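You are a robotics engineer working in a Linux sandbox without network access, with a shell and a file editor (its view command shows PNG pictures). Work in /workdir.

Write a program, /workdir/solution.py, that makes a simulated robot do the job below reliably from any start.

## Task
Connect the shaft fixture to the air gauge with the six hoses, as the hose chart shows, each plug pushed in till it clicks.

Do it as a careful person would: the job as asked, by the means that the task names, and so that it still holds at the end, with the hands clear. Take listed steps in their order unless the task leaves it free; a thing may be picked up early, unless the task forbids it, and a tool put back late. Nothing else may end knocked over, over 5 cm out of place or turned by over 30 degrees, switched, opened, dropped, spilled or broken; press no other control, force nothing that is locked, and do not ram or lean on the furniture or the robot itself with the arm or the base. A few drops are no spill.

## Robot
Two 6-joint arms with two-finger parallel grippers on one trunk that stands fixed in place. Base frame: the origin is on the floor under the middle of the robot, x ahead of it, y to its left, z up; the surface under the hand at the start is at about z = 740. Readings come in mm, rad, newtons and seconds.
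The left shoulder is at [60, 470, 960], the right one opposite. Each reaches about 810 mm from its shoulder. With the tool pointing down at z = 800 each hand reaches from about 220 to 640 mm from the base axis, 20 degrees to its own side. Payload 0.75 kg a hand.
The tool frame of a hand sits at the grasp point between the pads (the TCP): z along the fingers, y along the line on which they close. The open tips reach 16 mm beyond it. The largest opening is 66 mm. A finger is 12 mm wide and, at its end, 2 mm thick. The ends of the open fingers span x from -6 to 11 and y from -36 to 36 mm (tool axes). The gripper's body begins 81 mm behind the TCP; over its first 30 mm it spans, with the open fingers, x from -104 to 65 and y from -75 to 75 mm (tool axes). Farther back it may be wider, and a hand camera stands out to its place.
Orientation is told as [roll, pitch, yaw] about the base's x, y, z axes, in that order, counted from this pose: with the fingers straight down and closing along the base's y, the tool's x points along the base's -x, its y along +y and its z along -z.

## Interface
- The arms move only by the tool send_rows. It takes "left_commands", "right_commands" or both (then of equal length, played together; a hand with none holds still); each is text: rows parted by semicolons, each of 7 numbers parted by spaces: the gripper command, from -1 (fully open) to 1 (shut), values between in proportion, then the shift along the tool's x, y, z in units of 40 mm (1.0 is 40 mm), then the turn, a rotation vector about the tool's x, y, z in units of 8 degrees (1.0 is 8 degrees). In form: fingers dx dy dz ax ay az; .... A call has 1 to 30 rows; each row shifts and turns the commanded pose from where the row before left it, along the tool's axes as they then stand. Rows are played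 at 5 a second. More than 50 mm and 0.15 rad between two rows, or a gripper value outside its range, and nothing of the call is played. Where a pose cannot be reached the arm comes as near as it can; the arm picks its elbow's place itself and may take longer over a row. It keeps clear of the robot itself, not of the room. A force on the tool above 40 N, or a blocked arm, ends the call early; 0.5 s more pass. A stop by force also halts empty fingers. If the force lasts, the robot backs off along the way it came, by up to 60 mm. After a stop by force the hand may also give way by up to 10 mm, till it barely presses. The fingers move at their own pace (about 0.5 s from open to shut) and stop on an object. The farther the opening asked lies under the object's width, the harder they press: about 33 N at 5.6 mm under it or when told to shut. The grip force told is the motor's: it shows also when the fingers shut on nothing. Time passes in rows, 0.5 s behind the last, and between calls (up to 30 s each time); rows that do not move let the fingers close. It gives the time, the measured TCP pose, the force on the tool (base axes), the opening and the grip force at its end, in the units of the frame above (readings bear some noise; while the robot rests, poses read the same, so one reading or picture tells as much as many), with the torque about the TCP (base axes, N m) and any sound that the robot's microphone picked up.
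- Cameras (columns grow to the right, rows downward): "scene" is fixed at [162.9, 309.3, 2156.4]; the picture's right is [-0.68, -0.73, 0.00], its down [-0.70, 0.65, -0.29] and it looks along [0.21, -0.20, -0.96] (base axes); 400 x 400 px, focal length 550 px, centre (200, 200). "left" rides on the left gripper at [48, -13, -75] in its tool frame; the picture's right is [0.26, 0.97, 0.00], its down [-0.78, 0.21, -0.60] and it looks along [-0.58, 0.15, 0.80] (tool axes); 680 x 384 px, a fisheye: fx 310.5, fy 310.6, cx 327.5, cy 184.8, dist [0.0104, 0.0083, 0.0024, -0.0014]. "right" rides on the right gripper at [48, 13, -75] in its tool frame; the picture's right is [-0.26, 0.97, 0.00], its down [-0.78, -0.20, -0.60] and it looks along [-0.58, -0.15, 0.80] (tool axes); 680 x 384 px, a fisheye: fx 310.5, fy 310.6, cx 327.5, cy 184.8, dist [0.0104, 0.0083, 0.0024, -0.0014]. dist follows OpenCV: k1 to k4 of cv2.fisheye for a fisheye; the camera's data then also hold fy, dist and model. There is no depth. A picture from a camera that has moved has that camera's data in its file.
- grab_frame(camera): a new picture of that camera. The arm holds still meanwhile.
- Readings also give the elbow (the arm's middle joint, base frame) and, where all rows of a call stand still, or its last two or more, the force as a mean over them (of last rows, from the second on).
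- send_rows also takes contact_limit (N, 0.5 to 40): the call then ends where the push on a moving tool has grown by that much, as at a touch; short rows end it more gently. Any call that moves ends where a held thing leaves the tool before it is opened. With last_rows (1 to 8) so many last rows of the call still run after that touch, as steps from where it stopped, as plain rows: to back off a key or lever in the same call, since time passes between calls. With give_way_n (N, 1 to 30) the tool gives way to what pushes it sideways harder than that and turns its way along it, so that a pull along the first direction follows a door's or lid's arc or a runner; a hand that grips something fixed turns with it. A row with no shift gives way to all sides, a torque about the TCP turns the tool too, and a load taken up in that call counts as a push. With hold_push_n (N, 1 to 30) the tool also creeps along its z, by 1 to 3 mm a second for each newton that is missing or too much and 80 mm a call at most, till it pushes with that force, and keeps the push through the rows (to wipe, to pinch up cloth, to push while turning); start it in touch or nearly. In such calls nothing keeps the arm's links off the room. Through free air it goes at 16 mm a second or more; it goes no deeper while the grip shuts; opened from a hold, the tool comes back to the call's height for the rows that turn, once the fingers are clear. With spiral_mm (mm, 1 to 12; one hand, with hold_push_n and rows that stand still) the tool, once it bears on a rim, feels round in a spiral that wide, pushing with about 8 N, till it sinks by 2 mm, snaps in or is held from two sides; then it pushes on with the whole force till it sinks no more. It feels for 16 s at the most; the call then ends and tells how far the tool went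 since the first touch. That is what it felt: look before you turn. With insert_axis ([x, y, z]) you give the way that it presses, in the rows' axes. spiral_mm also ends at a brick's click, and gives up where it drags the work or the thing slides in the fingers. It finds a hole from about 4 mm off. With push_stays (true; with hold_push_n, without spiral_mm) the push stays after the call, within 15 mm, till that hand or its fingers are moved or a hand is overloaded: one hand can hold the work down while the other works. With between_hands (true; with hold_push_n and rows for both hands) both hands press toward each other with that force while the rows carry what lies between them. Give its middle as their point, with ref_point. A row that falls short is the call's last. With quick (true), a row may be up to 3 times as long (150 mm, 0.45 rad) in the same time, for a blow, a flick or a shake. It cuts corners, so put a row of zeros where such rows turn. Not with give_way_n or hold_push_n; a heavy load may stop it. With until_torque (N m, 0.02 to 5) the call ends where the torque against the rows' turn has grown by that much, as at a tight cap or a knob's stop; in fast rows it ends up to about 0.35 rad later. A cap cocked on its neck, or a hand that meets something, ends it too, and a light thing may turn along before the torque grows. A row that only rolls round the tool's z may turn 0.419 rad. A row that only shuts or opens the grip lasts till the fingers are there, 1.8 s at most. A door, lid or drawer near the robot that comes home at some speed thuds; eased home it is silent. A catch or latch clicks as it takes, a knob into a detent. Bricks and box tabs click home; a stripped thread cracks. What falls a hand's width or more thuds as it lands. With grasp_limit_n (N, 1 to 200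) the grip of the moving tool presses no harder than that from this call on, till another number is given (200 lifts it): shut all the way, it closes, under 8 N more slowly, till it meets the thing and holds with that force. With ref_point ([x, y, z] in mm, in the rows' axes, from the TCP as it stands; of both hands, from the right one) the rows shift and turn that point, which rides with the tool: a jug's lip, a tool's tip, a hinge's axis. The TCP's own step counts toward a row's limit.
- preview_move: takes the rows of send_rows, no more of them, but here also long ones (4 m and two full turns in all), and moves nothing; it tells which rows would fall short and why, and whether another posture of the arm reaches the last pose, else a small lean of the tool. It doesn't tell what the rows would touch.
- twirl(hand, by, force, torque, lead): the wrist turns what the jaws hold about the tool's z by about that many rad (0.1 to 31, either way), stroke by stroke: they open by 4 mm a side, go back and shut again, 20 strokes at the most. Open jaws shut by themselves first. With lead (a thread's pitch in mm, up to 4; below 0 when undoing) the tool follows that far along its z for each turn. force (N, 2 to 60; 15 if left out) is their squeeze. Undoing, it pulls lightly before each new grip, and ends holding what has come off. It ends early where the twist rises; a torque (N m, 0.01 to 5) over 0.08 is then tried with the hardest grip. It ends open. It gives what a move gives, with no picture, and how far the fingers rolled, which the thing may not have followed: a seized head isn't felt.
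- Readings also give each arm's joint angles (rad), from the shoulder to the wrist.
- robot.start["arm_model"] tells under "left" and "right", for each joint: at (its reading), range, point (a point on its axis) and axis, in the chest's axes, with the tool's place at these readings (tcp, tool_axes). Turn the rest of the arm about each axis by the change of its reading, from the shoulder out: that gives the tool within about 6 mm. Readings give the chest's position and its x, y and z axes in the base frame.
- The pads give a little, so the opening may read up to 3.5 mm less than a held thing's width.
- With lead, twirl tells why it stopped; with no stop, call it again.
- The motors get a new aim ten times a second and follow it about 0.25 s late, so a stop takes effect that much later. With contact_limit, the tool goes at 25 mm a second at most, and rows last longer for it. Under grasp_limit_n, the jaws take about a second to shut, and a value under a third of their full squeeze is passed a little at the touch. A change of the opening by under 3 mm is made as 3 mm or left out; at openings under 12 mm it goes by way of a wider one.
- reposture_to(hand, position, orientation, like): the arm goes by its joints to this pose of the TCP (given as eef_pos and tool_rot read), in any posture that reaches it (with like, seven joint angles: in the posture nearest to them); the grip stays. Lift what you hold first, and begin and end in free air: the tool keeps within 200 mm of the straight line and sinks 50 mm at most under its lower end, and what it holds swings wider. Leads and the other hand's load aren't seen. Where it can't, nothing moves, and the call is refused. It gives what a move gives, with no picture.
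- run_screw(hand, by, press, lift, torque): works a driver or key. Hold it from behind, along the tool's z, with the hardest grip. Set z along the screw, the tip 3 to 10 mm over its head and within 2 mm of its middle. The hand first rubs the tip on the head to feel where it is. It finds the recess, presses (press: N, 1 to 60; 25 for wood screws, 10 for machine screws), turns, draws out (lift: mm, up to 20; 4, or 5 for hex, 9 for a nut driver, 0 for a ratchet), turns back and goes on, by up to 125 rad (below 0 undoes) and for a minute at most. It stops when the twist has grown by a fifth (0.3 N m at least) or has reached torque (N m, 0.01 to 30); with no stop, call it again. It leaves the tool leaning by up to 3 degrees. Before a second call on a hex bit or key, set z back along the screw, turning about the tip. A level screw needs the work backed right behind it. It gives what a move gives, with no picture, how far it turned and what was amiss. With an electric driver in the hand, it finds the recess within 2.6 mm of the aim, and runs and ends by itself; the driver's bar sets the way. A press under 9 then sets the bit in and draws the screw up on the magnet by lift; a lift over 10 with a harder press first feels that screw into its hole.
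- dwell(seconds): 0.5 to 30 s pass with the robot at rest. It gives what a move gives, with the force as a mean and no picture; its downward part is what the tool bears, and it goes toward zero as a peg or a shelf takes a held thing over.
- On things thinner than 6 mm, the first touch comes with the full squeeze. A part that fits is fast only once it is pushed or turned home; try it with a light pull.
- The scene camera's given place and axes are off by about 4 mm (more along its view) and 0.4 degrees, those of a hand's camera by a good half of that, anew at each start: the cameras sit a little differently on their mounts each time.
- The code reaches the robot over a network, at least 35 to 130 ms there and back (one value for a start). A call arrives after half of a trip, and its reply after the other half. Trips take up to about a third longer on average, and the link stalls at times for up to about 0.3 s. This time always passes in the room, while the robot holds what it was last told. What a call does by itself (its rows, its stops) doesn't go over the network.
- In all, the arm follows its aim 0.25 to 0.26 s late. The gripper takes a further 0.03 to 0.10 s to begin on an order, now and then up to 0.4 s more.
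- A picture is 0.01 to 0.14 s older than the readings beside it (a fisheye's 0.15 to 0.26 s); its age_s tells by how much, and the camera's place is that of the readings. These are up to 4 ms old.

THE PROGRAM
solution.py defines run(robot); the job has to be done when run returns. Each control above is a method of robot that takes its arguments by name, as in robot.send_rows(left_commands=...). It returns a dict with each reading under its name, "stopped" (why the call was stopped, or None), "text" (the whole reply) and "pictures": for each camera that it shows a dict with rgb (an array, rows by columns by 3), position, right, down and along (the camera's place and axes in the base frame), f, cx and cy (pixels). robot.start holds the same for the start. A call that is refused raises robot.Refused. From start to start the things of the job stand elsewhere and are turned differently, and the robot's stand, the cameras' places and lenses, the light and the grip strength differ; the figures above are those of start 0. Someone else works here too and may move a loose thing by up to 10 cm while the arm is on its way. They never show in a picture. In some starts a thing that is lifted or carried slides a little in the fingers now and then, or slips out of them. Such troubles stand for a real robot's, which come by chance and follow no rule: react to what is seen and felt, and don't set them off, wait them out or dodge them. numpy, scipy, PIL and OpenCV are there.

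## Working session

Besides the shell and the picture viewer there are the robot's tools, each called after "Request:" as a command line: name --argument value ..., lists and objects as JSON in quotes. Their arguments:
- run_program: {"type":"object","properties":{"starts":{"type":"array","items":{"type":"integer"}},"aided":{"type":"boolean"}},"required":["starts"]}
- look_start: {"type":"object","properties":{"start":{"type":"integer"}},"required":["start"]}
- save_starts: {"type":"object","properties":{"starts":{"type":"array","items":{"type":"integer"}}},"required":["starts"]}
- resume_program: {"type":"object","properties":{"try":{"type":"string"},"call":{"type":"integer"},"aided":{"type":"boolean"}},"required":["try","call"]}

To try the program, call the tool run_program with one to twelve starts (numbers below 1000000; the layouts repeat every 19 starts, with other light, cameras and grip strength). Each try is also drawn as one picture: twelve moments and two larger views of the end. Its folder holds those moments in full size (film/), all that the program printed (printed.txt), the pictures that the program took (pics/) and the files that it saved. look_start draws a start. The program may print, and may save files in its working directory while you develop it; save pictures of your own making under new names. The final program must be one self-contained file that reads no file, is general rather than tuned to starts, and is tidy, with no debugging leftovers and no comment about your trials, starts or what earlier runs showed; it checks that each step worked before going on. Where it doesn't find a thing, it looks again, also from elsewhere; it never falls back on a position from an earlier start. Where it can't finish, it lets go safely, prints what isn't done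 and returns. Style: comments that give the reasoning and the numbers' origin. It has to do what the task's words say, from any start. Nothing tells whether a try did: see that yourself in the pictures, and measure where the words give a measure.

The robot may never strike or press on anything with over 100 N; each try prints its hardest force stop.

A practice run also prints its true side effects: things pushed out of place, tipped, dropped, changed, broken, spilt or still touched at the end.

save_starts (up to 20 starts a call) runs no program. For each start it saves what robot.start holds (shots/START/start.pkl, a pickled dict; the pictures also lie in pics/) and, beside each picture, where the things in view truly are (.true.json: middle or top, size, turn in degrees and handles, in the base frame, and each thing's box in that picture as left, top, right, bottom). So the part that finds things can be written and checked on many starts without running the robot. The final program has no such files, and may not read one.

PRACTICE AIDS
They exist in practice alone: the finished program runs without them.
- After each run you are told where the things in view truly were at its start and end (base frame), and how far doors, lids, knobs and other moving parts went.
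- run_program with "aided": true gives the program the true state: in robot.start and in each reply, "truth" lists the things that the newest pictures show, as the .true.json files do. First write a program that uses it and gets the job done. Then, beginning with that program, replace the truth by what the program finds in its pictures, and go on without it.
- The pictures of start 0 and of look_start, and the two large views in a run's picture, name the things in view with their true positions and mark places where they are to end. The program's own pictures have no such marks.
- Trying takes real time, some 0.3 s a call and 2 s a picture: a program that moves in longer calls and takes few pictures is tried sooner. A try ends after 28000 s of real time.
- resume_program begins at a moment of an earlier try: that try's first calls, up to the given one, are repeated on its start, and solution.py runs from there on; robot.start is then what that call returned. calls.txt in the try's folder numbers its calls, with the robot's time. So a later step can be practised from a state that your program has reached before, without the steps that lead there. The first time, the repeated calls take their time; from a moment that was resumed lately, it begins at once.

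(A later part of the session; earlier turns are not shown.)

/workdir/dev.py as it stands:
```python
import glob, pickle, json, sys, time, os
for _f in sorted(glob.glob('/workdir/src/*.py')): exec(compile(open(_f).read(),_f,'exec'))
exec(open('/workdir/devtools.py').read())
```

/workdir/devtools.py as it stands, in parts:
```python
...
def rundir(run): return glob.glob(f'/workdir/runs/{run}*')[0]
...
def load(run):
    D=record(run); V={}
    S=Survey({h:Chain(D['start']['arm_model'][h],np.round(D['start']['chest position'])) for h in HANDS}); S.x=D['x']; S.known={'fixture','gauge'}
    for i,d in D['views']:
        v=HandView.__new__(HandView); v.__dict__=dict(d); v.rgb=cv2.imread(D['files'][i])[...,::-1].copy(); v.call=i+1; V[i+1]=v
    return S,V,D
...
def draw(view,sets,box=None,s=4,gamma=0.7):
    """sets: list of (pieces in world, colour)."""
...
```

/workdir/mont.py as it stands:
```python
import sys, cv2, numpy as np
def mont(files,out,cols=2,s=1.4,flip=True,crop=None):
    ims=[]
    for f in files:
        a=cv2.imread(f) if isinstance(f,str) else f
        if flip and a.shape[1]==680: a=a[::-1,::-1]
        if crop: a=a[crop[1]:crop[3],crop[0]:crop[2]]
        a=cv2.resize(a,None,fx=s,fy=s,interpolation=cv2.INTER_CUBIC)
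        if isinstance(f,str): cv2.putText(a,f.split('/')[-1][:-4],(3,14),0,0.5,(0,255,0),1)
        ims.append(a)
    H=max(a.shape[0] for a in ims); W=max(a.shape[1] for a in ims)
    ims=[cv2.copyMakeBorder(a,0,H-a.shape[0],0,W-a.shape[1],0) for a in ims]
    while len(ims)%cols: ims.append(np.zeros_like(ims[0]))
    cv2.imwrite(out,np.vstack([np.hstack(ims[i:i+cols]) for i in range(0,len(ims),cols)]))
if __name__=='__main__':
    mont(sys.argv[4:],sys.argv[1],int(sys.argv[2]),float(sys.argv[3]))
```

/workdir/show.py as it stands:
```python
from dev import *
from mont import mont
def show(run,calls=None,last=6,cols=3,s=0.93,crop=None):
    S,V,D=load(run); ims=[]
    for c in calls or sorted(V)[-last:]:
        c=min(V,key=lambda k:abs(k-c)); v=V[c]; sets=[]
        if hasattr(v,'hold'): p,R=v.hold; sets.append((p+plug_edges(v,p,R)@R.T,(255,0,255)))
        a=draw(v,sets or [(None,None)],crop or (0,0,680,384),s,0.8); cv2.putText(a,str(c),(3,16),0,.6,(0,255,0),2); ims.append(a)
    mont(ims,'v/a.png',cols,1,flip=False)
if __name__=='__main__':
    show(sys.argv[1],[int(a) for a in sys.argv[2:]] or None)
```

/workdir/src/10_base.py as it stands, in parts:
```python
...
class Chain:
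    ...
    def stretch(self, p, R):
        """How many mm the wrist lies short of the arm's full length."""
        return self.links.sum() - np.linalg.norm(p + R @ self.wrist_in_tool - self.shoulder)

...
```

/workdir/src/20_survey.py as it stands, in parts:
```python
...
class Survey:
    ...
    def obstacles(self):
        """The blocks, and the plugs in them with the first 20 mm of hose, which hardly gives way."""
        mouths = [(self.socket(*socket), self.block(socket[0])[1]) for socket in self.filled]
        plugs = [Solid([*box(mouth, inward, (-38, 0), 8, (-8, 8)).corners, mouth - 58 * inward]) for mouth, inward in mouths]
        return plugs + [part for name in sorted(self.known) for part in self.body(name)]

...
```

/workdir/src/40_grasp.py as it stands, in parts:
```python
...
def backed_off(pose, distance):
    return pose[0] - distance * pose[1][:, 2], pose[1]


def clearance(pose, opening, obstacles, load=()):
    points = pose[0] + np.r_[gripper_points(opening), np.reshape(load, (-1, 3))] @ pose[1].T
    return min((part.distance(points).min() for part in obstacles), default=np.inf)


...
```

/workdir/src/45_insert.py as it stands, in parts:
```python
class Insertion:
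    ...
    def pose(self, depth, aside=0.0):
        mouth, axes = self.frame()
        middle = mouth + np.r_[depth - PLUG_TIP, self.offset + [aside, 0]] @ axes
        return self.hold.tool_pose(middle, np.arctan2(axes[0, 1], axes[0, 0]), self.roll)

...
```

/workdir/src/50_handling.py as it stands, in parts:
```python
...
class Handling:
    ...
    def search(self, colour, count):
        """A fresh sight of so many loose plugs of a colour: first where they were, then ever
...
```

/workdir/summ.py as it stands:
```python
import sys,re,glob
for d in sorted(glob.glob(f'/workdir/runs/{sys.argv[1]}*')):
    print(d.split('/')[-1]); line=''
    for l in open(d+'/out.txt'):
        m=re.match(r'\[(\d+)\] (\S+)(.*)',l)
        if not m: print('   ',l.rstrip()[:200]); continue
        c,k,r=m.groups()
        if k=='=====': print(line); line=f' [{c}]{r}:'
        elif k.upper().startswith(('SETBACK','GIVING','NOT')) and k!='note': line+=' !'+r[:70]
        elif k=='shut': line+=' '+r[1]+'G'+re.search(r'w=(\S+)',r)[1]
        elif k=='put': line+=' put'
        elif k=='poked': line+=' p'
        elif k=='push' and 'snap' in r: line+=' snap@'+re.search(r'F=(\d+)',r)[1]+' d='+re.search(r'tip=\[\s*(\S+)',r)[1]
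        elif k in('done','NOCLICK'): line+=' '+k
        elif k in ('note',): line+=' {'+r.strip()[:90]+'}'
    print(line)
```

```bash
cd /workdir && python summ.py 029 | grep -E '^0|!|tug|NOCLICK' | sed -E 's/\{order[^}]*\}//; s/\{(calibrated|chart)[^}]*\}//g' | cut -c1-220
```

```text
029_start35
 [258] black: {6 [422, -107] -22} rG14.6 ! stopped in row 16 (right hand): the arm was blocked; the commanded po put
 [280] black: {6 [407, -196] -59} rG14.4 ! the plug sits badly in the fingers. put
 [301] black: {6 [402, -341] -92} {tug [402, -315] -92} rG3.5
 [389] red: {2 [505, -79] 7} {tug [479, -82] 7} rG3.2
 [545] green: {3 [431, -375] 2} rG14.6 p NOCLICK snap@15 d=10.8 done
029_start38
 [202] red: {2 [396, 17] -45} rG6.5 ! the fingers did not close on the red plug.
 [218] red: {2 [405, 19] -55} ! stopped in row 1 (right hand): the held thing left the tool; the comm
 [239] red: {2 [388, 4] -60} {tug [375, 26] -60} lG3.4
 [465] yellow: {4 [409, -58] -78} rG14.4 p NOCLICK snap@27 d=12.3 done
029_start40
029_start42
 [199] red: {2 [450, 52] -19} lG0.0 ! the fingers did not close on the red plug.
 [385] black: {6 [475, -130] -13} rG5.6 ! the fingers did not close on the black plug.
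029_start43
 [120] blue: {1 [417, -177] -32} rG14.4 ! the plug sits badly in the fingers. put
 [455] yellow: {4 [409, -47] -33} rG14.4 ! the plug sits badly in the fingers. put
029_start44
 [235] red: {2 [458, 60] -15} lG15.1 ! stopped in row 13 (left hand): the arm was blocked; the commanded pos put
 [259] red: {2 [475, 66] -5} ! the red plug is not where it was.
 [263] red: {2 [477, 67] -10} {tug [451, 126] -28} lG0.0 ! the fingers did not close on the red hose.
 [285] red: {2 [478, 67] -4} ! the red plug is not where it was.
 [291] red: {2 [477, 67] -9} ! the red plug is not where it was.
 [303] red: {2 [474, 69] -5} {tug [446, 122] -23} lG2.2
 [523] black: {6 [482, -3] 53} {tug [466, -24] 47} rG3.9
 [541] black: {6 [499, 11] 29} {tug [464, -9] 23} rG3.6
 [559] black: {6 [505, 14] 30} {tug [483, 1] 27} rG3.5
 [771] check: ! socket A is empty. 
029_start46
 [240] yellow: {4 [420, 80] 65} rG14.5 ! the plug sits badly in the fingers. put
 [500] black: {6 [499, -40] 20} {tug [442, -59] 20} rG4.1
029_start48
 [222] white: {F [467, -216] -116} rG14.5 p ! the plug sits badly in the fingers. put
 [298] black: {E [425, -28] -54} rG14.5 p p ! at socket E: stopped in row 7 (right hand): the arm was blocked; the  NOCLICK snap@27 d=17.8 done
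 [357] black: {6 [460, -82] -17} rG5.5 ! the fingers did not close on the black plug.
 [375] black: {6 [483, -95] -27} rG14.5 p NOCLICK snap@32 d=14.4 done 
 [479] red: {2 [463, 125] 86} lG14.2 ! there is no clear way. ! while laying the plug down: there is no clear way.
 [502] red: {2 [464, 136] 90} lG14.5 ! there is no clear way. ! while laying the plug down: there is no clear way.
 [523] red: {2 [466, 134] 89} {tug [466, 89] 92} lG0.0 ! the fingers did not close on the red hose.
 [539] red: {2 [475, 134] 87} lG14.5 ! there is no clear way. ! while laying the plug down: there is no clear way.
 [556] red: {2 [476, 133] 86} lG14.5 ! there is no clear way. ! while laying the plug down: there is no clear way.
 [571] red: {2 [480, 131] 84} {tug [477, 66] 72} lG3.0
 [697] yellow: {4 [383, -18] -52} rG14.5 p NOCLICK done 
 [871] red: {2 [492, -203] -11} ! the red plug is not where it was.
 [892] red: {2 [447, -165] 131} ! the red plug is not where it was.
 [902] red: {2 [492, -234] -41} {tug [473, -218] -32} rG4.0 ! stopped in row 9 (right hand): the arm was blocked; the commanded pos
 [931] red: {2 [489, -259] -41} {tug [470, -242] -65} rG0.0 ! the fingers did not close on the red hose.
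 [951] red: {2 [474, -259] -47} {tug [430, -204] -41} rG3.8 ! stopped in row 9 (right hand): the arm was blocked; the commanded pos
 [967] red: {2 [406, -115] -14} {tug [410, -159] 91} rG3.5 ! stopped in row 9 (right hand): the arm was blocked; the commanded pos
029_start50
 [118] blue: {1 [431, -161] -53} rG14.6 ! the plug sits badly in the fingers. put
 [250] red: {2 [438, -39] -34} rG14.6 p NOCLICK snap@27 d=9.9 done 
 [336] white: {F [461, -194] -82} rG14.1 ! the plug sits badly in the fingers. put
 [416] yellow: {C [508, -69] 143} ! the yellow hose is out of reach.
 [495] black: {6 [520, -241] 112} ! the black hose is out of reach.
 [515] black: {E [510, -70] -35} {tug [482, -49] -38} rG3.6
029_start51
 [335] black: {E [465, 25] -16} lG14.6 p NOCLICK snap@15 d=10.8 done
 [478] yellow: {4 [411, -53] -54} rG12.2 p p NOCLICK snap@24 d=16.3 done 
029_start53
 [366] black: {6 [486, -66] 11} rG14.5 p NOCLICK snap@24 d=8.8 done 
 [490] yellow: {4 [420, -31] -30} rG14.5 p NOCLICK ! socket 4 is empty.
 [529] yellow: {4 [520, -289] -45} {tug [491, -261] -51} rG3.2
 [629] green: {D [476, -445] -40} rG14.5 p NOCLICK snap@24 d=10.6 done
029_start55
 [205] red: {2 [422, 28] -40} lG0.5 ! the fingers did not close on the red plug.
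 [222] red: {2 [437, 34] -34} lG9.8 ! the fingers did not close on the red plug.
 [239] red: {2 [443, 32] -31} {tug [421, 46] -31} lG3.4
 [255] red: {2 [344, 25] -55} rG14.2 ! stopped in row 4 (right hand): the arm was blocked; the commanded pos put
 [298] red: {2 [408, 7] -42} ! something is in the fingers' way.
 [310] red: {2 [409, 7] -43} {tug [390, 24] -43} lG3.4
 [511] black: {6 [461, -76] -7} rG3.8 ! the fingers did not close on the black plug.
```

View /workdir/runs/029_start48/film.png

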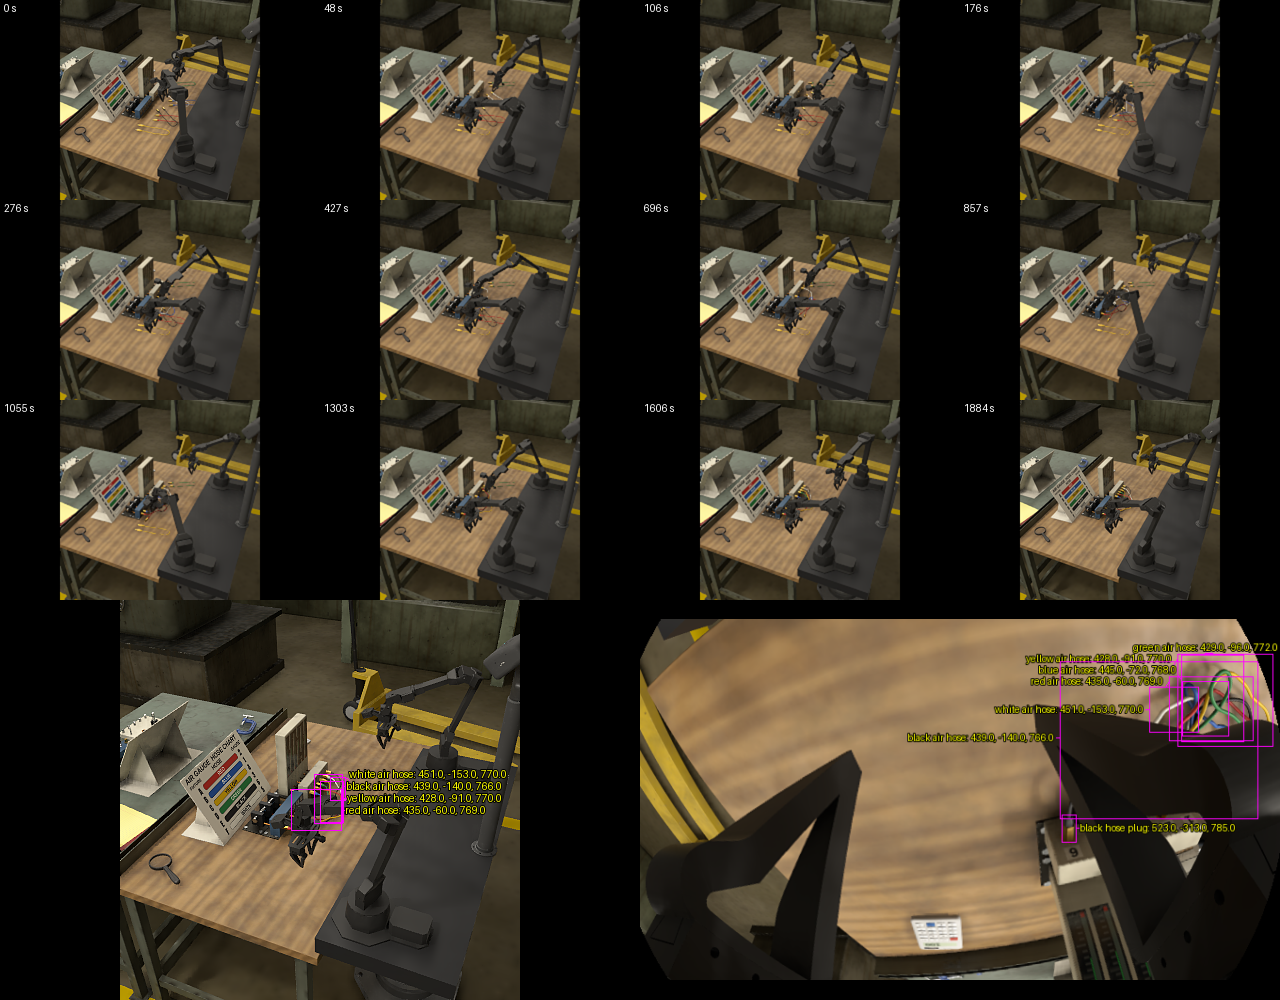

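```bash
cd /workdir && d=runs/029_start48; awk -F'[][]' '$2>=440 && $2<=600' $d/out.txt | grep -vE 'push|lined|poked|above' | cut -c1-160 | head -70; python show.py 029_start48 450 481 483 504 575 590
```

```text
[442] down l t=789 err=[0.8 1.3 0.4] F=[2.7, -4.1, 6.8] w=25.0 
[443] shut l t=791 err=[0.1 1.4 0.3] F=[-4.0, 3.5, 3.4] w=14.5 
[445] put l t=798 err=[ 2.  -3.4 13.3] at=[425.  90. 747.] yaw=6.6 F=[-7.2, 7.3, 11.7] w=14.5 
[449] scan [('red', 428, 100, 64, 0.94), ('red', 439, 76, 91, 0.88)]
[449] ===== red
[449] note A [428, 100] 64
[451] scan [('red', 428, 100, 65, 0.89), ('red', 438, 78, 90, 0.8)]
[451] grasp [428.3  99.8 747. ] 65 0 0.89
[457] down l t=816 err=[-0.6 -0.3  0.3] F=[-0.1, -1.0, 4.8] w=19.2 
[458] shut l t=818 err=[-0.1 -0.4  0.2] F=[3.6, -8.4, 7.8] w=14.5 
[460] hold l t=822 x=[ 0.1  0.2 -0.3] angles=[ 0.2 -0.1 -0.1] strength=0.74 F=[0.9, -1.6, 2.2] w=14.5 
[460] inspect l t=822 tip=[-28.5  -5.8   1.9] F=[0.9, -1.6, 2.2] w=14.5 
[460] colour red red
[474] done l t=854 socket=A F=[-8.7, 7.6, 2.1] w=12.8 
[479] depth l t=861 socket=A depth=14.7 strength=0.73 F=[-7.1, 5.9, 0.6] w=65.5 
[479] ===== red
[481] scan [('red', 463, 125, 86, 0.87)]
[481] note 2 [463, 125] 86
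[483] scan [('gre', 484, -386, 32, 0.85), ('red', 465, 130, 94, 0.76)]
[485] scan [('yel', 480, 260, 11, 0.94), ('yel', 490, 206, 11, 0.93), ('red', 464, 127, 86, 0.86)]
[485] grasp [464.2 126.8 749.2] 86 -13 0.86
[497] down l t=890 err=[-0.6 -1.9  3.7] F=[-8.1, 5.4, 6.3] w=19.2 
[499] pressed l t=894 err=[-2.9  0.3 -0.5] F=[-4.8, 3.2, 1.9] w=19.2 
[500] shut l t=896 err=[-2.2 -0.4 -0.4] F=[0.3, -1.7, -0.4] w=14.2 
[500] Setback: there is no clear way.
[500] Setback while laying the plug down: there is no clear way.
[502] ===== red
[504] scan [('red', 464, 136, 90, 0.91), ('yel', 489, 207, 9, 0.91)]
[504] note 2 [464, 136] 90
[506] scan [('gre', 484, -387, 33, 0.93)]
[508] scan [('red', 466, 135, 86, 0.88)]
[511] scan [('red', 465, 136, 86, 0.94), ('yel', 490, 206, 10, 0.93), ('yel', 480, 261, 11, 0.91)]
[514] scan [('red', 465, 135, 86, 0.88)]
[514] grasp [465.4 135.2 748.5] 86 -8 0.88
[520] down l t=941 err=[0.8 0.9 0.6] F=[-7.1, 6.2, 6.4] w=25.5 
[521] shut l t=943 err=[ 1.5 -1.2  0.6] F=[-7.1, 5.8, 4.3] w=14.5 
[521] Setback: there is no clear way.
[521] Setback while laying the plug down: there is no clear way.
[523] ===== red
[525] scan [('yel', 489, 206, 10, 0.93), ('red', 466, 134, 89, 0.91), ('yel', 478, 262, 13, 0.77)]
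[525] note 2 [466, 134] 89
[527] scan [('yel', 488, 207, 9, 0.92), ('yel', 479, 261, 10, 0.92), ('red', 466, 135, 91, 0.86)]
[528] note tug [466, 89] 92
[534] down l t=968 err=[-0.5 -3.9  5.3] F=[-7.2, 6.0, 7.3] w=24.8 
[536] pressed l t=972 err=[-3.6 -2.9  1.5] F=[-8.0, 7.2, 2.5] w=25.0 
[537] shut l t=974 err=[-1.2 -3.9  1.5] F=[3.6, -6.0, 3.7] w=0.0 
[537] Setback: the fingers did not close on the red hose.
[539] ===== red
[541] scan [('yel', 488, 206, 12, 0.93), ('red', 475, 134, 87, 0.93)]
[541] note 2 [475, 134] 87
[543] scan [('red', 475, 134, 87, 0.88), ('gre', 484, -386, 29, 0.81)]
[545] scan [('red', 476, 133, 84, 0.84)]
[547] scan [('red', 476, 133, 85, 0.77)]
[547] grasp [476.  132.7 747.2] 85 -1 0.77
[553] down l t=1004 err=[0.4 1.7 0.8] F=[-8.9, 6.9, 6.8] w=19.0 
[554] shut l t=1006 err=[1.3 0.1 0.9] F=[-6.7, 4.7, 5.1] w=14.5 
[554] Setback: there is no clear way.
[554] Setback while laying the plug down: there is no clear way.
[556] ===== red
[558] scan [('red', 476, 133, 86, 0.93), ('yel', 490, 207, 10, 0.92)]
[558] note 2 [476, 133] 86
[560] scan [('red', 475, 131, 80, 0.9), ('gre', 484, -386, 29, 0.83)]
[562] scan [('red', 477, 132, 82, 0.8)]
[562] grasp [477.  132.3 748.6] 82 -10 0.8
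[568] down l t=1034 err=[2.1 0.3 1.3] F=[-8.2, 5.9, 6.4] w=19.0 
[569] shut l t=1035 err=[ 3.2 -1.4  1.2] F=[-5.7, 3.9, 5.8] w=14.5 
[569] Setback: there is no clear way.
[569] Setback while laying the plug down: there is no clear way.
[571] ===== red
[573] scan [('red', 480, 131, 84, 0.94), ('yel', 490, 207, 9, 0.92), ('yel', 479, 262, 10, 0.87)]
```

View /workdir/v/a.png

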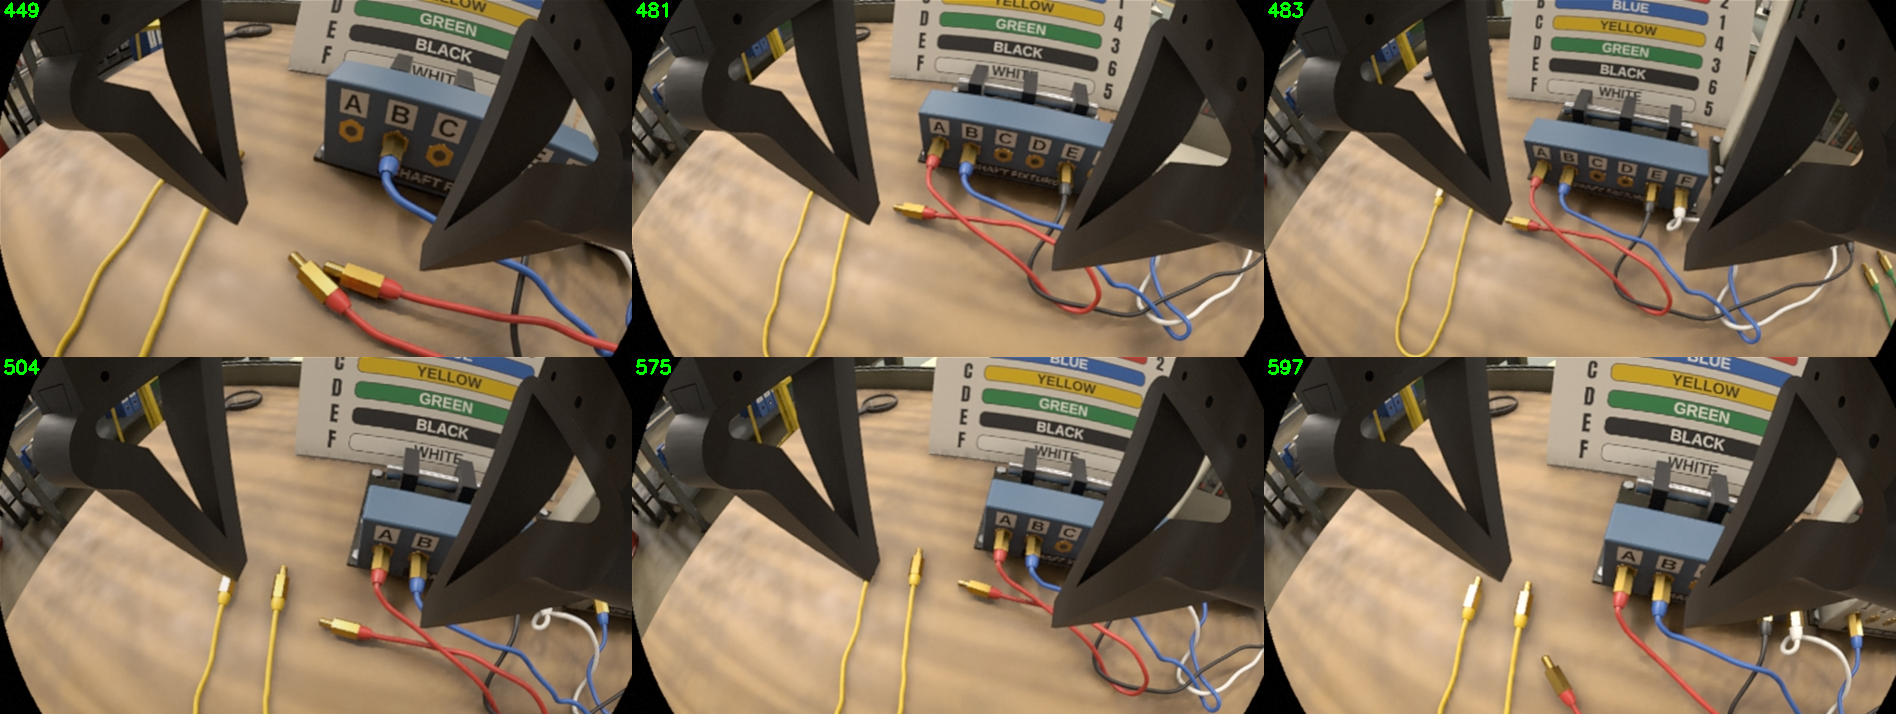

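```bash
cd /workdir && cat > t64.py <<'EOF'
from dev import *
d=rundir('029_start48'); D=pickle.load(open(d+'/rec.pkl','rb'))
for ck,c in ((479,500),(502,521),(539,554)):
    job=pickle.load(open(f'{d}/ck{ck}.pkl','rb')); job.rig.readings=D['calls'][c-1][2]; arm=job.arms[0]
    p,R=arm.pose(); O=job.survey.obstacles()
    print(p,np.degrees(Rotation.from_matrix(R@TOOL_DOWN).as_euler('xyz')))
    for o in (25,14):
        print(o,'up',np.round([clearance((p+z*UP,R),o,O) for z in range(0,80,10)],1),'back',np.round([clearance(backed_off((p,R),z),o,O) for z in range(0,80,10)],1),'-x',np.round([clearance((p+[-z,0,8],R),o,O) for z in range(0,80,10)],1))
    print('stretch up',[round(arm.chain.stretch(p+z*UP,R)) for z in range(0,80,10)])
EOF
python t64.py; d=runs/029_start48; awk -F'[][]' '$2>=860 && $2<=1020' $d/out.txt | grep -E 'note|Setback|shut|put|done|grasp' | cut -c1-130; python show.py 029_start48 873 905 935 955 971 990
```

```text
[460.35 124.29 758.1 ] [-9.83 -2.1  88.45]
25 up [ 4.4  3.2  1.9  0.7 -0.9  8.4 17.7 27. ] back [ 4.4  4.1  3.8  3.4  1.7 10.9 20.6 30.4] -x [ 3.2  6.8 10.4 14.  17.6 21.2 24.8 28.4]
14 up [ 6.2  4.9  3.7  2.5  1.5  9.5 18.8 28.1] back [ 6.2  5.9  5.5  5.2  4.6 12.  21.8 31.6] -x [ 4.9  8.6 12.3 16.1 19.8 23.4 27.  30.6]
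stretch up [98, 98, 98, 97, 97, 96, 95, 94]
[466.78 131.58 758.31] [  0.34 -30.33 -94.46]
25 up [ 6.   4.7  3.5  2.2  1.   5.4 12.5 21.8] back [ 6.   8.8 11.3 14.6 19.1 23.6 28.2 32.7] -x [ 4.7  8.5 12.4 16.2 20.  23.8 27.6 31.5]
14 up [ 8.5  7.2  6.   4.7  3.5  7.5 14.5 23.8] back [ 8.5 11.  13.8 17.  21.6 26.1 30.6 35.2] -x [ 7.2 11.  14.8 18.7 22.5 26.3 30.1 33.9]
stretch up [128, 129, 129, 129, 129, 128, 128, 127]
[477.26 132.53 758.48] [  0.28 -35.74 -95.25]
25 up [ 4.5  2.5  0.6 -1.4 -3.3  1.7  9.  18.7] back [ 4.5  5.8  9.2 12.6 18.4 24.2 27.6 29.8] -x [ 2.5  6.3 10.2 14.  17.8 21.6 25.4 29.3]
14 up [ 6.5  5.1  3.1  1.2 -0.7  3.7 11.  20.3] back [ 6.5  8.3 11.6 14.8 20.  25.2 30.6 34. ] -x [ 5.1  8.9 12.7 16.5 20.3 24.2 28.  31.8]
stretch up [123, 124, 125, 125, 125, 125, 125, 124]
[871] note order ['red'] 0
[889] note 2 [492, -203] -11
[891] Setback: the red plug is not where it was.
[898] note 2 [447, -165] 131
[902] Setback: the red plug is not where it was.
[912] note 2 [492, -234] -41
[915] note tug [473, -218] -32
[927] shut r t=1676 err=[-0.6  2.1  3.4] F=[-4.0, -2.5, 3.4] w=4.0 
[929] Setback: stopped in row 9 (right hand): the arm was blocked; the commanded pose is now the measured one.
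[937] note 2 [489, -259] -41
[940] note tug [470, -242] -65
[949] shut r t=1716 err=[-1.2  4.4  0.4] F=[-1.9, -0.2, 1.0] w=0.0 
[949] Setback: the fingers did not close on the red hose.
[953] note 2 [474, -259] -47
[956] note tug [430, -204] -41
[963] shut r t=1740 err=[1.3 3.5 0.3] F=[-3.1, -2.5, 2.8] w=3.8 
[965] Setback: stopped in row 9 (right hand): the arm was blocked; the commanded pose is now the measured one.
[973] note 2 [406, -115] -14
[976] note tug [410, -159] 91
[983] shut r t=1775 err=[ 1.4 -0.5  0.1] F=[-5.5, -5.9, 4.9] w=3.5 
[985] Setback: stopped in row 9 (right hand): the arm was blocked; the commanded pose is now the measured one.
[989] note 2 [473, -224] -23
[991] grasp [ 473.4 -224.3  753.3] -21 -23 0.84
[1001] shut r t=1805 err=[ 2.1 -1.9  0.9] F=[-7.8, -3.8, 2.7] w=14.5 
[1018] done r t=1842 socket=2 F=[-4.5, -4.2, 0.9] w=14.5 
```

View /workdir/v/a.png

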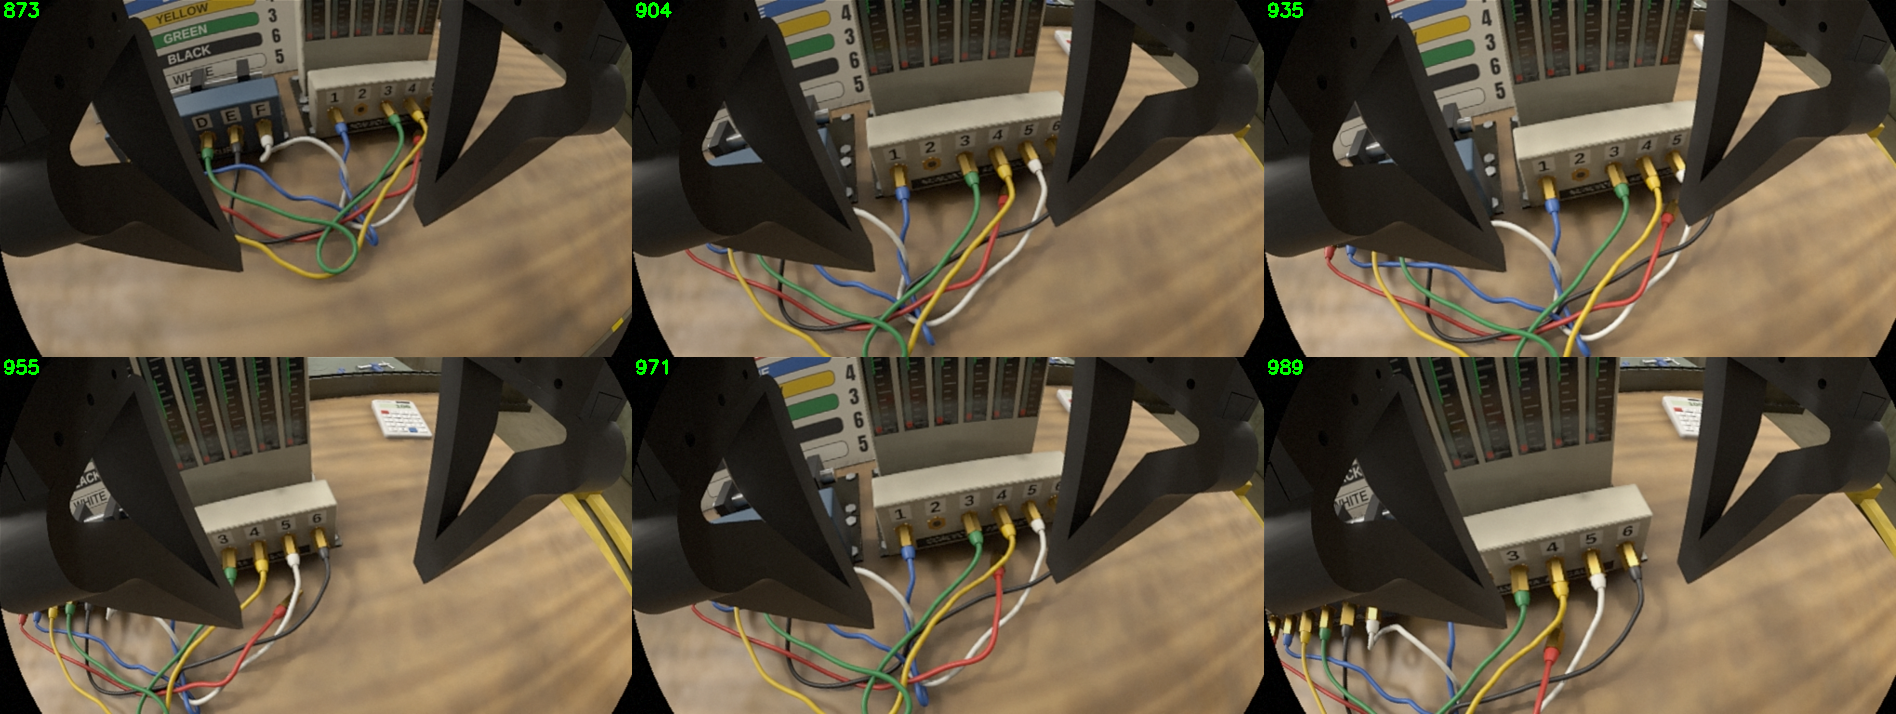

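```bash
cd /workdir && for x in "35 258 300" "44 215 262" "55 239 300"; do set -- $x; d=runs/029_start$1; echo == $1; awk -F'[][]' -v a=$2 -v b=$3 '$2>=a && $2<=b' $d/out.txt | grep -E 'note|Setback|shut|put|done|grasp|inspect' | cut -c1-140; done; python - <<'EOF'
from show import *
ims=[]
for run,calls in (('029_start35',(260,262,282)),('029_start44',(237,241,259)),('029_start55',(257,262,283))):
    S,V,D=load(run)
    for c in calls:
        c=min(V,key=lambda k:abs(k-c)); a=draw(V[c],[(None,None)],(0,0,680,384),0.93,0.8); cv2.putText(a,run[-2:]+':'+str(c),(3,16),0,.6,(0,255,0),2); ims.append(a)
mont(ims,'v/a.png',3,1,flip=False)
EOF
```

```text
== 35
[262] note 6 [422, -107] -22
[264] grasp [ 424.1 -106.6  746.8] -19 0 0.7
[271] shut r t=484 err=[1.7 0.4 0.2] F=[-6.1, -6.0, 4.8] w=14.6 
[274] Setback: stopped in row 16 (right hand): the arm was blocked; the commanded pose is now the measured one.
[276] put r t=494 err=[5.6 0.7 6.3] at=[ 384.1 -176.6  747. ] yaw=-19.1 F=[-2.1, -6.1, 11.0] w=12.6 
[280] note 6 [407, -196] -59
[282] grasp [ 406.5 -196.4  746.9] -61 0 0.74
[291] shut r t=518 err=[2.9 4.9 3.3] F=[3.7, 3.4, 1.7] w=14.4 
[294] inspect r t=523 tip=[-18.2   5.4   2.2] F=[0.8, 0.2, 3.3] w=14.2 
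[295] Setback: the plug sits badly in the fingers.
[297] put r t=531 err=[0.6 1.8 0.7] at=[ 326.5 -236.4  747. ] yaw=-40.1 F=[-3.1, -5.3, 2.6] w=14.4 
== 44
[216] inspect l t=378 tip=[-28.2  -2.9  -2. ] F=[-4.3, 3.7, 2.0] w=14.6 
[230] done l t=411 socket=A F=[-2.9, 2.5, 2.0] w=14.6 
[237] note 2 [458, 60] -15
[241] grasp [458.5  59.9 747.1] -12 -1 0.8
[250] shut l t=442 err=[5.  0.3 2.1] F=[4.4, -4.8, 2.9] w=15.1 
[253] Setback: stopped in row 13 (left hand): the arm was blocked; the commanded pose is now the measured one.
[255] put l t=452 err=[ 1.1 -2.8  3.7] at=[448.5 109.9 747. ] yaw=-41.7 F=[-2.6, 1.5, 3.2] w=12.7 
[259] note 2 [475, 66] -5
== 55
[241] note 2 [443, 32] -31
[244] note tug [421, 46] -31
[251] shut l t=418 err=[ 1.5 -0.5  1. ] F=[-4.0, 4.6, 3.8] w=3.4 
[267] note 2 [344, 25] -55
[270] grasp [345.8  24.7 746.9] -54 0 0.9
[277] shut r t=465 err=[ 0.3 -1.6 -0.4] F=[-3.2, -6.7, 5.2] w=14.2 
[279] inspect r t=470 tip=[-49.2  55.3  10.4] F=[1.2, 18.8, 0.2] w=12.5 
[292] Setback: stopped in row 4 (right hand): the arm was blocked; the commanded pose is now the measured one.
[294] put r t=494 err=[ 10.9 -11.3   0.3] at=[385.8  44.7 747. ] yaw=19.9 F=[-1.9, -5.0, 10.8] w=12.7 
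[298] note 2 [408, 7] -42
```

View /workdir/v/a.png

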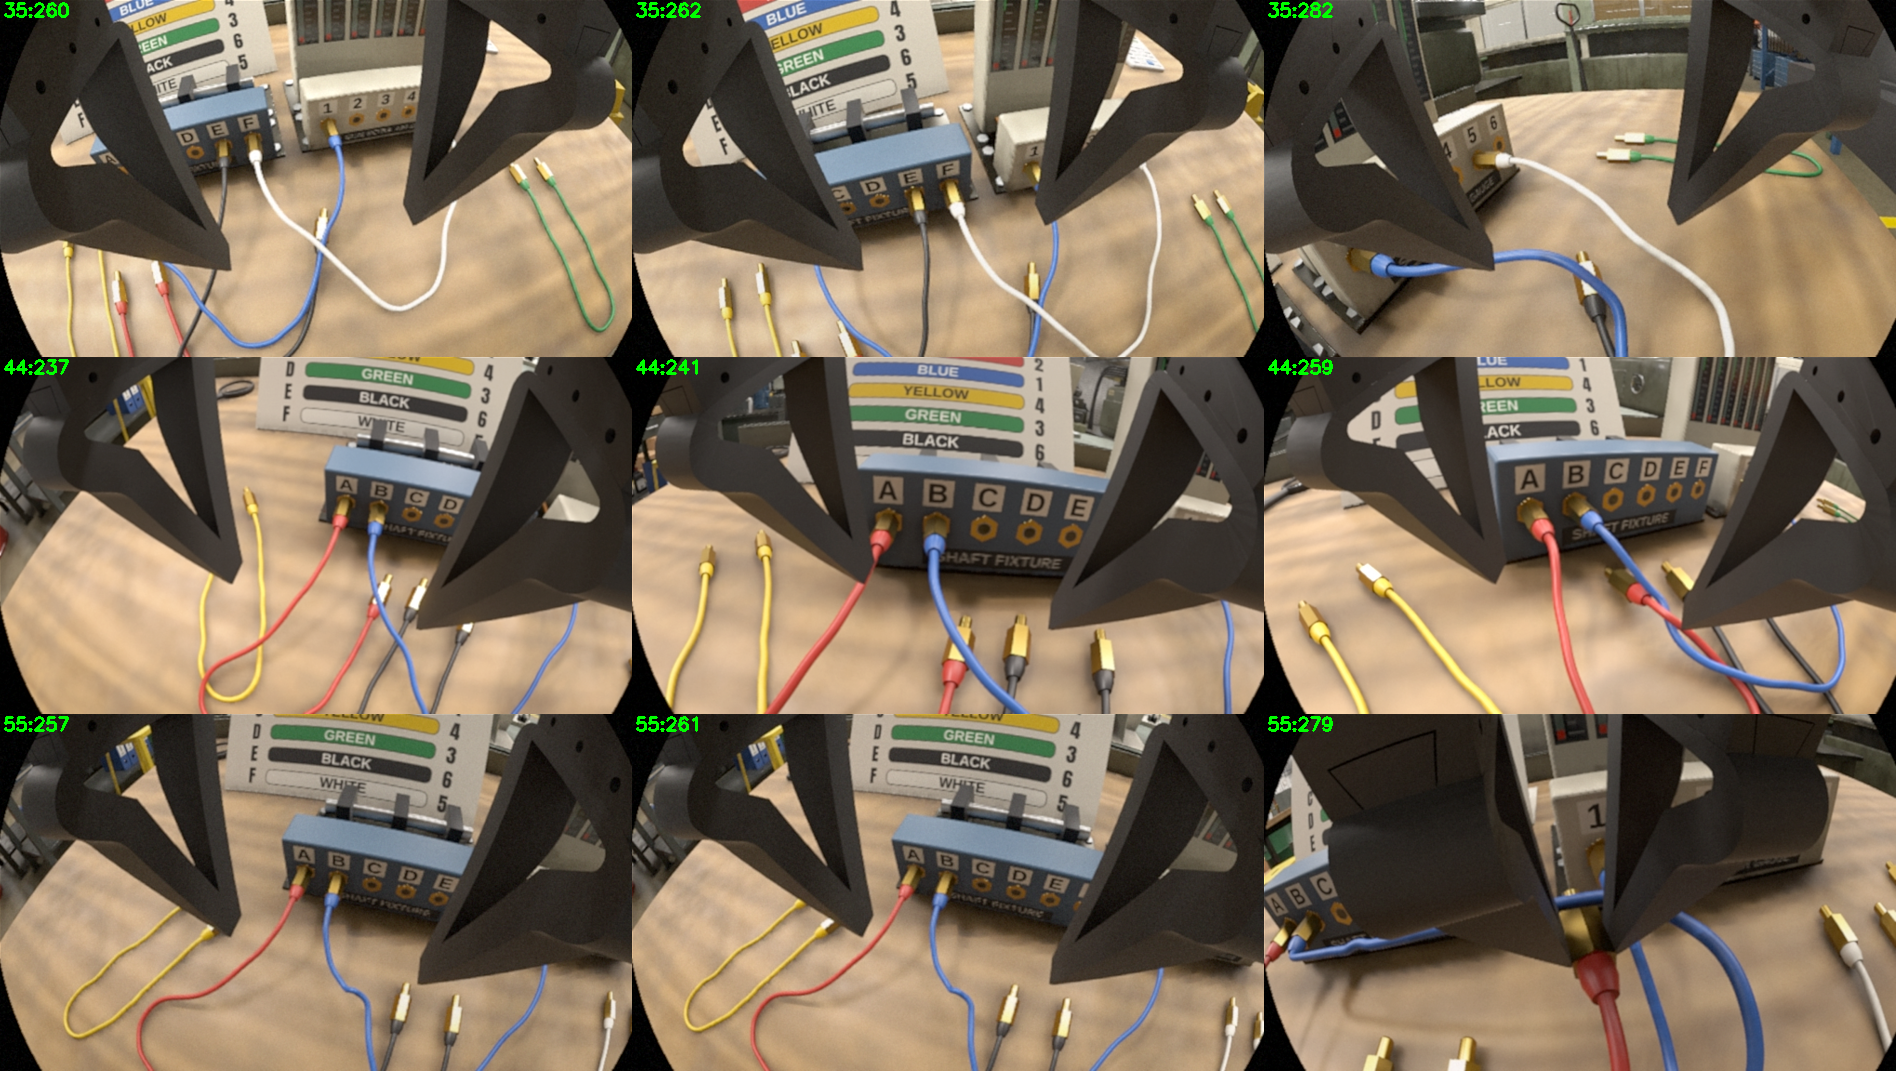

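```bash
cd /workdir && cat > t65.py <<'EOF'
import pickle,glob,re,collections,sys
C=collections.Counter()
for d in sorted(glob.glob(f'/workdir/runs/{sys.argv[1]}*')):
    try: D=pickle.load(open(d+'/rec.pkl','rb'))
    except Exception: continue
    L={}
    for l in open(d+'/out.txt'):
        m=re.match(r'\[(\d+)\] (.*)',l)
        if m: L.setdefault(int(m[1]),[]).append(m[2])
    for i,(n,k,r) in enumerate(D['calls']):
        if r.get('heard'):
            C[str(r['heard'])]+=1
            if not any(x.startswith('push') for x in L.get(i+1,[])): print(d[-11:],i+1,r['heard'],[x[:50] for x in L.get(i+1,[])],r['left_force'],r['right_force'])
print(C)
EOF
python t65.py '02[689]'; grep -h ' depth ' runs/029*/out.txt | python -c "
import sys,re,numpy as np
v=np.array([(float(re.search(r'depth=(\S+)',l)[1]),float(re.search(r'strength=(\S+)',l)[1])) for l in sys.stdin]); g=v[v[:,1]>0.6,0]; print(len(v),len(g),np.histogram(g,np.arange(0,19))[0])"; awk -F'[][]' '$2>=765 && $2<=860' runs/029_start44/out.txt | grep -E 'depth|Setback|note|done' | cut -c1-100 | head -24
```

```text
029_start44 328 pop [] [2.8, -3.6, -2.0] [0.0, -0.9, 0.4]
029_start48 749 snap ['boot r t=1358 tip=[ 6.3 -4.5 -6.9] F=[-6.8, -5.4, '] [5.1, -2.2, 0.6] [-6.8, -5.4, -1.0]
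Counter({'snap': 254, 'pop': 1})
321 321 [  0   0   0   0   0   0   0   0   1   2  12  47 128  92  34   5   0   0]
[766] done r t=1386 socket=D F=[-0.1, -1.6, 0.9] w=14.6 
[771] depth r t=1393 socket=D depth=13.6 strength=0.75 F=[-8.6, -12.9, -0.7] w=65.5 
[774] Setback: socket A is empty.
[776] depth l t=1402 socket=B depth=11.0 strength=0.72 F=[-6.3, 8.0, -0.2] w=65.5 
[778] depth l t=1403 socket=C depth=12.6 strength=0.73 F=[-8.2, 9.3, 0.0] w=65.5 
[780] depth l t=1405 socket=D depth=13.4 strength=0.71 F=[3.7, -4.5, 0.5] w=65.5 
[782] depth l t=1407 socket=E depth=12.9 strength=0.66 F=[-6.6, 10.7, 0.5] w=65.5 
[785] depth r t=1415 socket=F depth=12.8 strength=0.78 F=[-8.5, -9.9, -0.2] w=65.5 
[787] depth r t=1417 socket=1 depth=13.0 strength=0.76 F=[7.3, 7.4, -2.2] w=65.5 
[789] depth r t=1419 socket=2 depth=13.4 strength=0.75 F=[7.2, 6.2, -2.3] w=65.5 
[791] depth r t=1420 socket=3 depth=12.4 strength=0.74 F=[7.4, 5.2, -2.0] w=65.5 
[793] depth r t=1422 socket=4 depth=13.3 strength=0.75 F=[8.3, 3.7, -2.4] w=65.5 
[795] depth r t=1424 socket=5 depth=12.3 strength=0.75 F=[6.5, 4.4, -2.1] w=65.5 
[797] depth r t=1426 socket=6 depth=13.9 strength=0.72 F=[3.8, 2.9, -2.1] w=65.5 
[797] note order ['red'] 0
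[800] note A [411, 80] 106
[827] done l t=1491 socket=A F=[-7.0, 6.6, -0.1] w=12.7 
[832] depth l t=1498 socket=A depth=14.0 strength=0.7 F=[4.1, -4.8, -2.6] w=65.9 
[834] depth l t=1499 socket=A depth=13.8 strength=0.7 F=[3.8, -4.3, -2.4] w=65.9 
[836] depth l t=1501 socket=B depth=10.7 strength=0.73 F=[-4.0, 3.1, 0.5] w=65.9 
[838] depth l t=1503 socket=C depth=12.3 strength=0.73 F=[-8.8, 9.7, 0.2] w=65.9 
[840] depth l t=1505 socket=D depth=13.0 strength=0.73 F=[-0.9, 2.0, 1.7] w=65.9 
[842] depth l t=1507 socket=E depth=12.8 strength=0.65 F=[-8.4, 12.2, 0.2] w=65.9 
[845] depth r t=1514 socket=F depth=12.7 strength=0.78 F=[-8.5, -11.3, -0.5] w=65.5 
```

```bash
cd /workdir && awk -F'[][]' '$2>=303 && $2<=372' runs/029_start44/out.txt | grep -vE 'push|lined|poked|above' | cut -c1-150; python - <<'EOF'
import pickle
D=pickle.load(open('/workdir/runs/029_start44/rec.pkl','rb'))
for i in range(324,331):
    n,k,r=D['calls'][i]; print(i+1,n,r.get('left_eef_pos'),r.get('left_force'),r.get('left_width'),r.get('heard'))
print(D['calls'][327][2]['text'][-300:])
EOF
python show.py 029_start44 307 315 332 336 772 799
```

```text
[303] scan [('bla', 462, 24, -10, 0.88)]
[303] Setback: the red plug is not where it was.
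[303] ===== red
[305] scan [('bla', 462, 25, -8, 0.91), ('bla', 448, -28, -16, 0.85)]
[307] scan [('bla', 462, 24, -8, 0.91), ('bla', 448, -29, -20, 0.85)]
[309] scan [('bla', 448, -28, -17, 0.9), ('yel', 545, 236, 39, 0.89), ('bla', 462, 25, -8, 0.88)]
[311] scan [('bla', 462, 25, -8, 0.88), ('bla', 448, -29, -16, 0.84)]
[313] scan [('yel', 512, 280, 40, 0.88), ('bla', 463, 24, -8, 0.86), ('yel', 548, 238, 37, 0.84)]
[315] scan [('bla', 449, -29, -16, 0.9), ('bla', 462, 24, -8, 0.85), ('whi', 407, -280, 36, 0.78)]
[317] scan [('bla', 446, -25, -18, 0.9), ('bla', 461, 26, -9, 0.89), ('yel', 510, 281, 38, 0.87), ('yel', 546, 237, 38, 0.86), ('bla', 456, 35, -9, 0.
[317] note 2 [474, 69] -5
[319] scan [('bla', 462, 24, -8, 0.87), ('bla', 448, -29, -18, 0.79)]
[320] note tug [446, 122] -23
[326] down l t=563 err=[-0.3 -0.3  0.1] F=[-6.5, 5.3, 5.3] w=24.5 
[327] shut l t=565 err=[ 0.3 -0.9 -0.1] F=[-5.0, 4.5, 3.3] w=2.2 
[331] ===== red
[333] scan [('bla', 450, -28, -7, 0.89), ('bla', 461, 25, -5, 0.86), ('red', 481, 90, 1, 0.83)]
[333] note 2 [481, 90] 1
[335] scan [('whi', 434, -328, 36, 0.92), ('whi', 432, -322, 37, 0.91), ('whi', 406, -279, 36, 0.89), ('bla', 463, 25, -4, 0.85), ('bla', 450, -29, -6
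[337] scan [('red', 482, 90, 6, 0.81)]
[337] grasp [481.9  89.7 747.3] 6 -2 0.81
[343] down l t=592 err=[ 1.3 -2.   4.4] F=[-7.7, 8.0, 7.2] w=24.6 
[345] pressed l t=596 err=[-0.1 -1.7  1. ] F=[0.4, -1.3, 2.7] w=24.9 
[346] shut l t=598 err=[-0.8 -3.   1.1] F=[-1.6, 0.1, 1.9] w=14.6 
[349] put l t=604 err=[-0.5 -1.4  1. ] at=[425. -65. 747.] yaw=-52.4 F=[-2.1, 4.0, 3.8] w=14.6 
[353] scan [('bla', 458, 23, 2, 0.88), ('red', 423, -64, -53, 0.86), ('bla', 463, -12, 4, 0.79)]
[353] ===== red
[353] note 2 [423, -64] -53
[356] scan [('bla', 464, -11, 4, 0.95), ('red', 426, -66, -51, 0.84)]
[358] scan [('bla', 463, -11, 4, 0.97), ('red', 426, -67, -51, 0.86)]
[358] grasp [426.4 -67.2 746.9] -51 -1 0.86
[364] down r t=630 err=[-0.1  1.2  0. ] F=[-1.9, -0.4, 4.8] w=25.3 
[365] shut r t=631 err=[-1.   0.4 -0.2] F=[-4.0, -3.6, 7.4] w=14.6 
[367] wide r t=635 strength=0.6 x=[-1.5 -0.5  3.4] angles=[ 0.   1.5 -2.9] F=[0.1, 0.4, 1.6] w=14.6 
[367] hold r t=635 x=[-1.5 -0.5  3.4] angles=[ 0.   1.5 -2.9] strength=0.62 F=[0.1, 0.4, 1.6] w=14.6 
[367] inspect r t=635 tip=[-27.5   6.9   6.5] F=[0.1, 0.4, 1.6] w=14.6 
[367] colour red red
325 send_rows [433.6, 120.8, 780.1] [-3.5, 3.9, 2.2] 24.5 None
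326 send_rows [439.9, 116.6, 759.7] [-6.5, 5.3, 5.3] 24.5 None
327 send_rows [440.4, 116.1, 759.5] [-5.0, 4.5, 3.3] 2.2 None
328 send_rows [354.1, 66.1, 766.3] [2.8, -3.6, -2.0] 2.2 pop
329 send_rows [353.8, 66.2, 766.1] [2.4, -3.0, -1.3] 25.3 None
330 send_rows [339.4, 73.4, 804.2] [3.2, -5.8, -3.7] 25.2 None
331 send_rows [328.3, 79.6, 833.1] [3.8, -5.7, -3.8] 65.9 None
: 0.0
right_joint angles: [0.305, -0.276, 0.0, 2.251, -0.052, 1.147, 0.269]
right_elbow: [37.0, -477.0, 1264.8]
left joints allow a turn about the tool's z of: [4.014, -2.094]
chest position: [0.0, 0.1, 960.1]
chest axes: [[1.0, 0.0, 0.0], [0.0, 1.0, 0.0], [0.0, 0.0, 1.0]]
heard: pop
stops so far: 1
```

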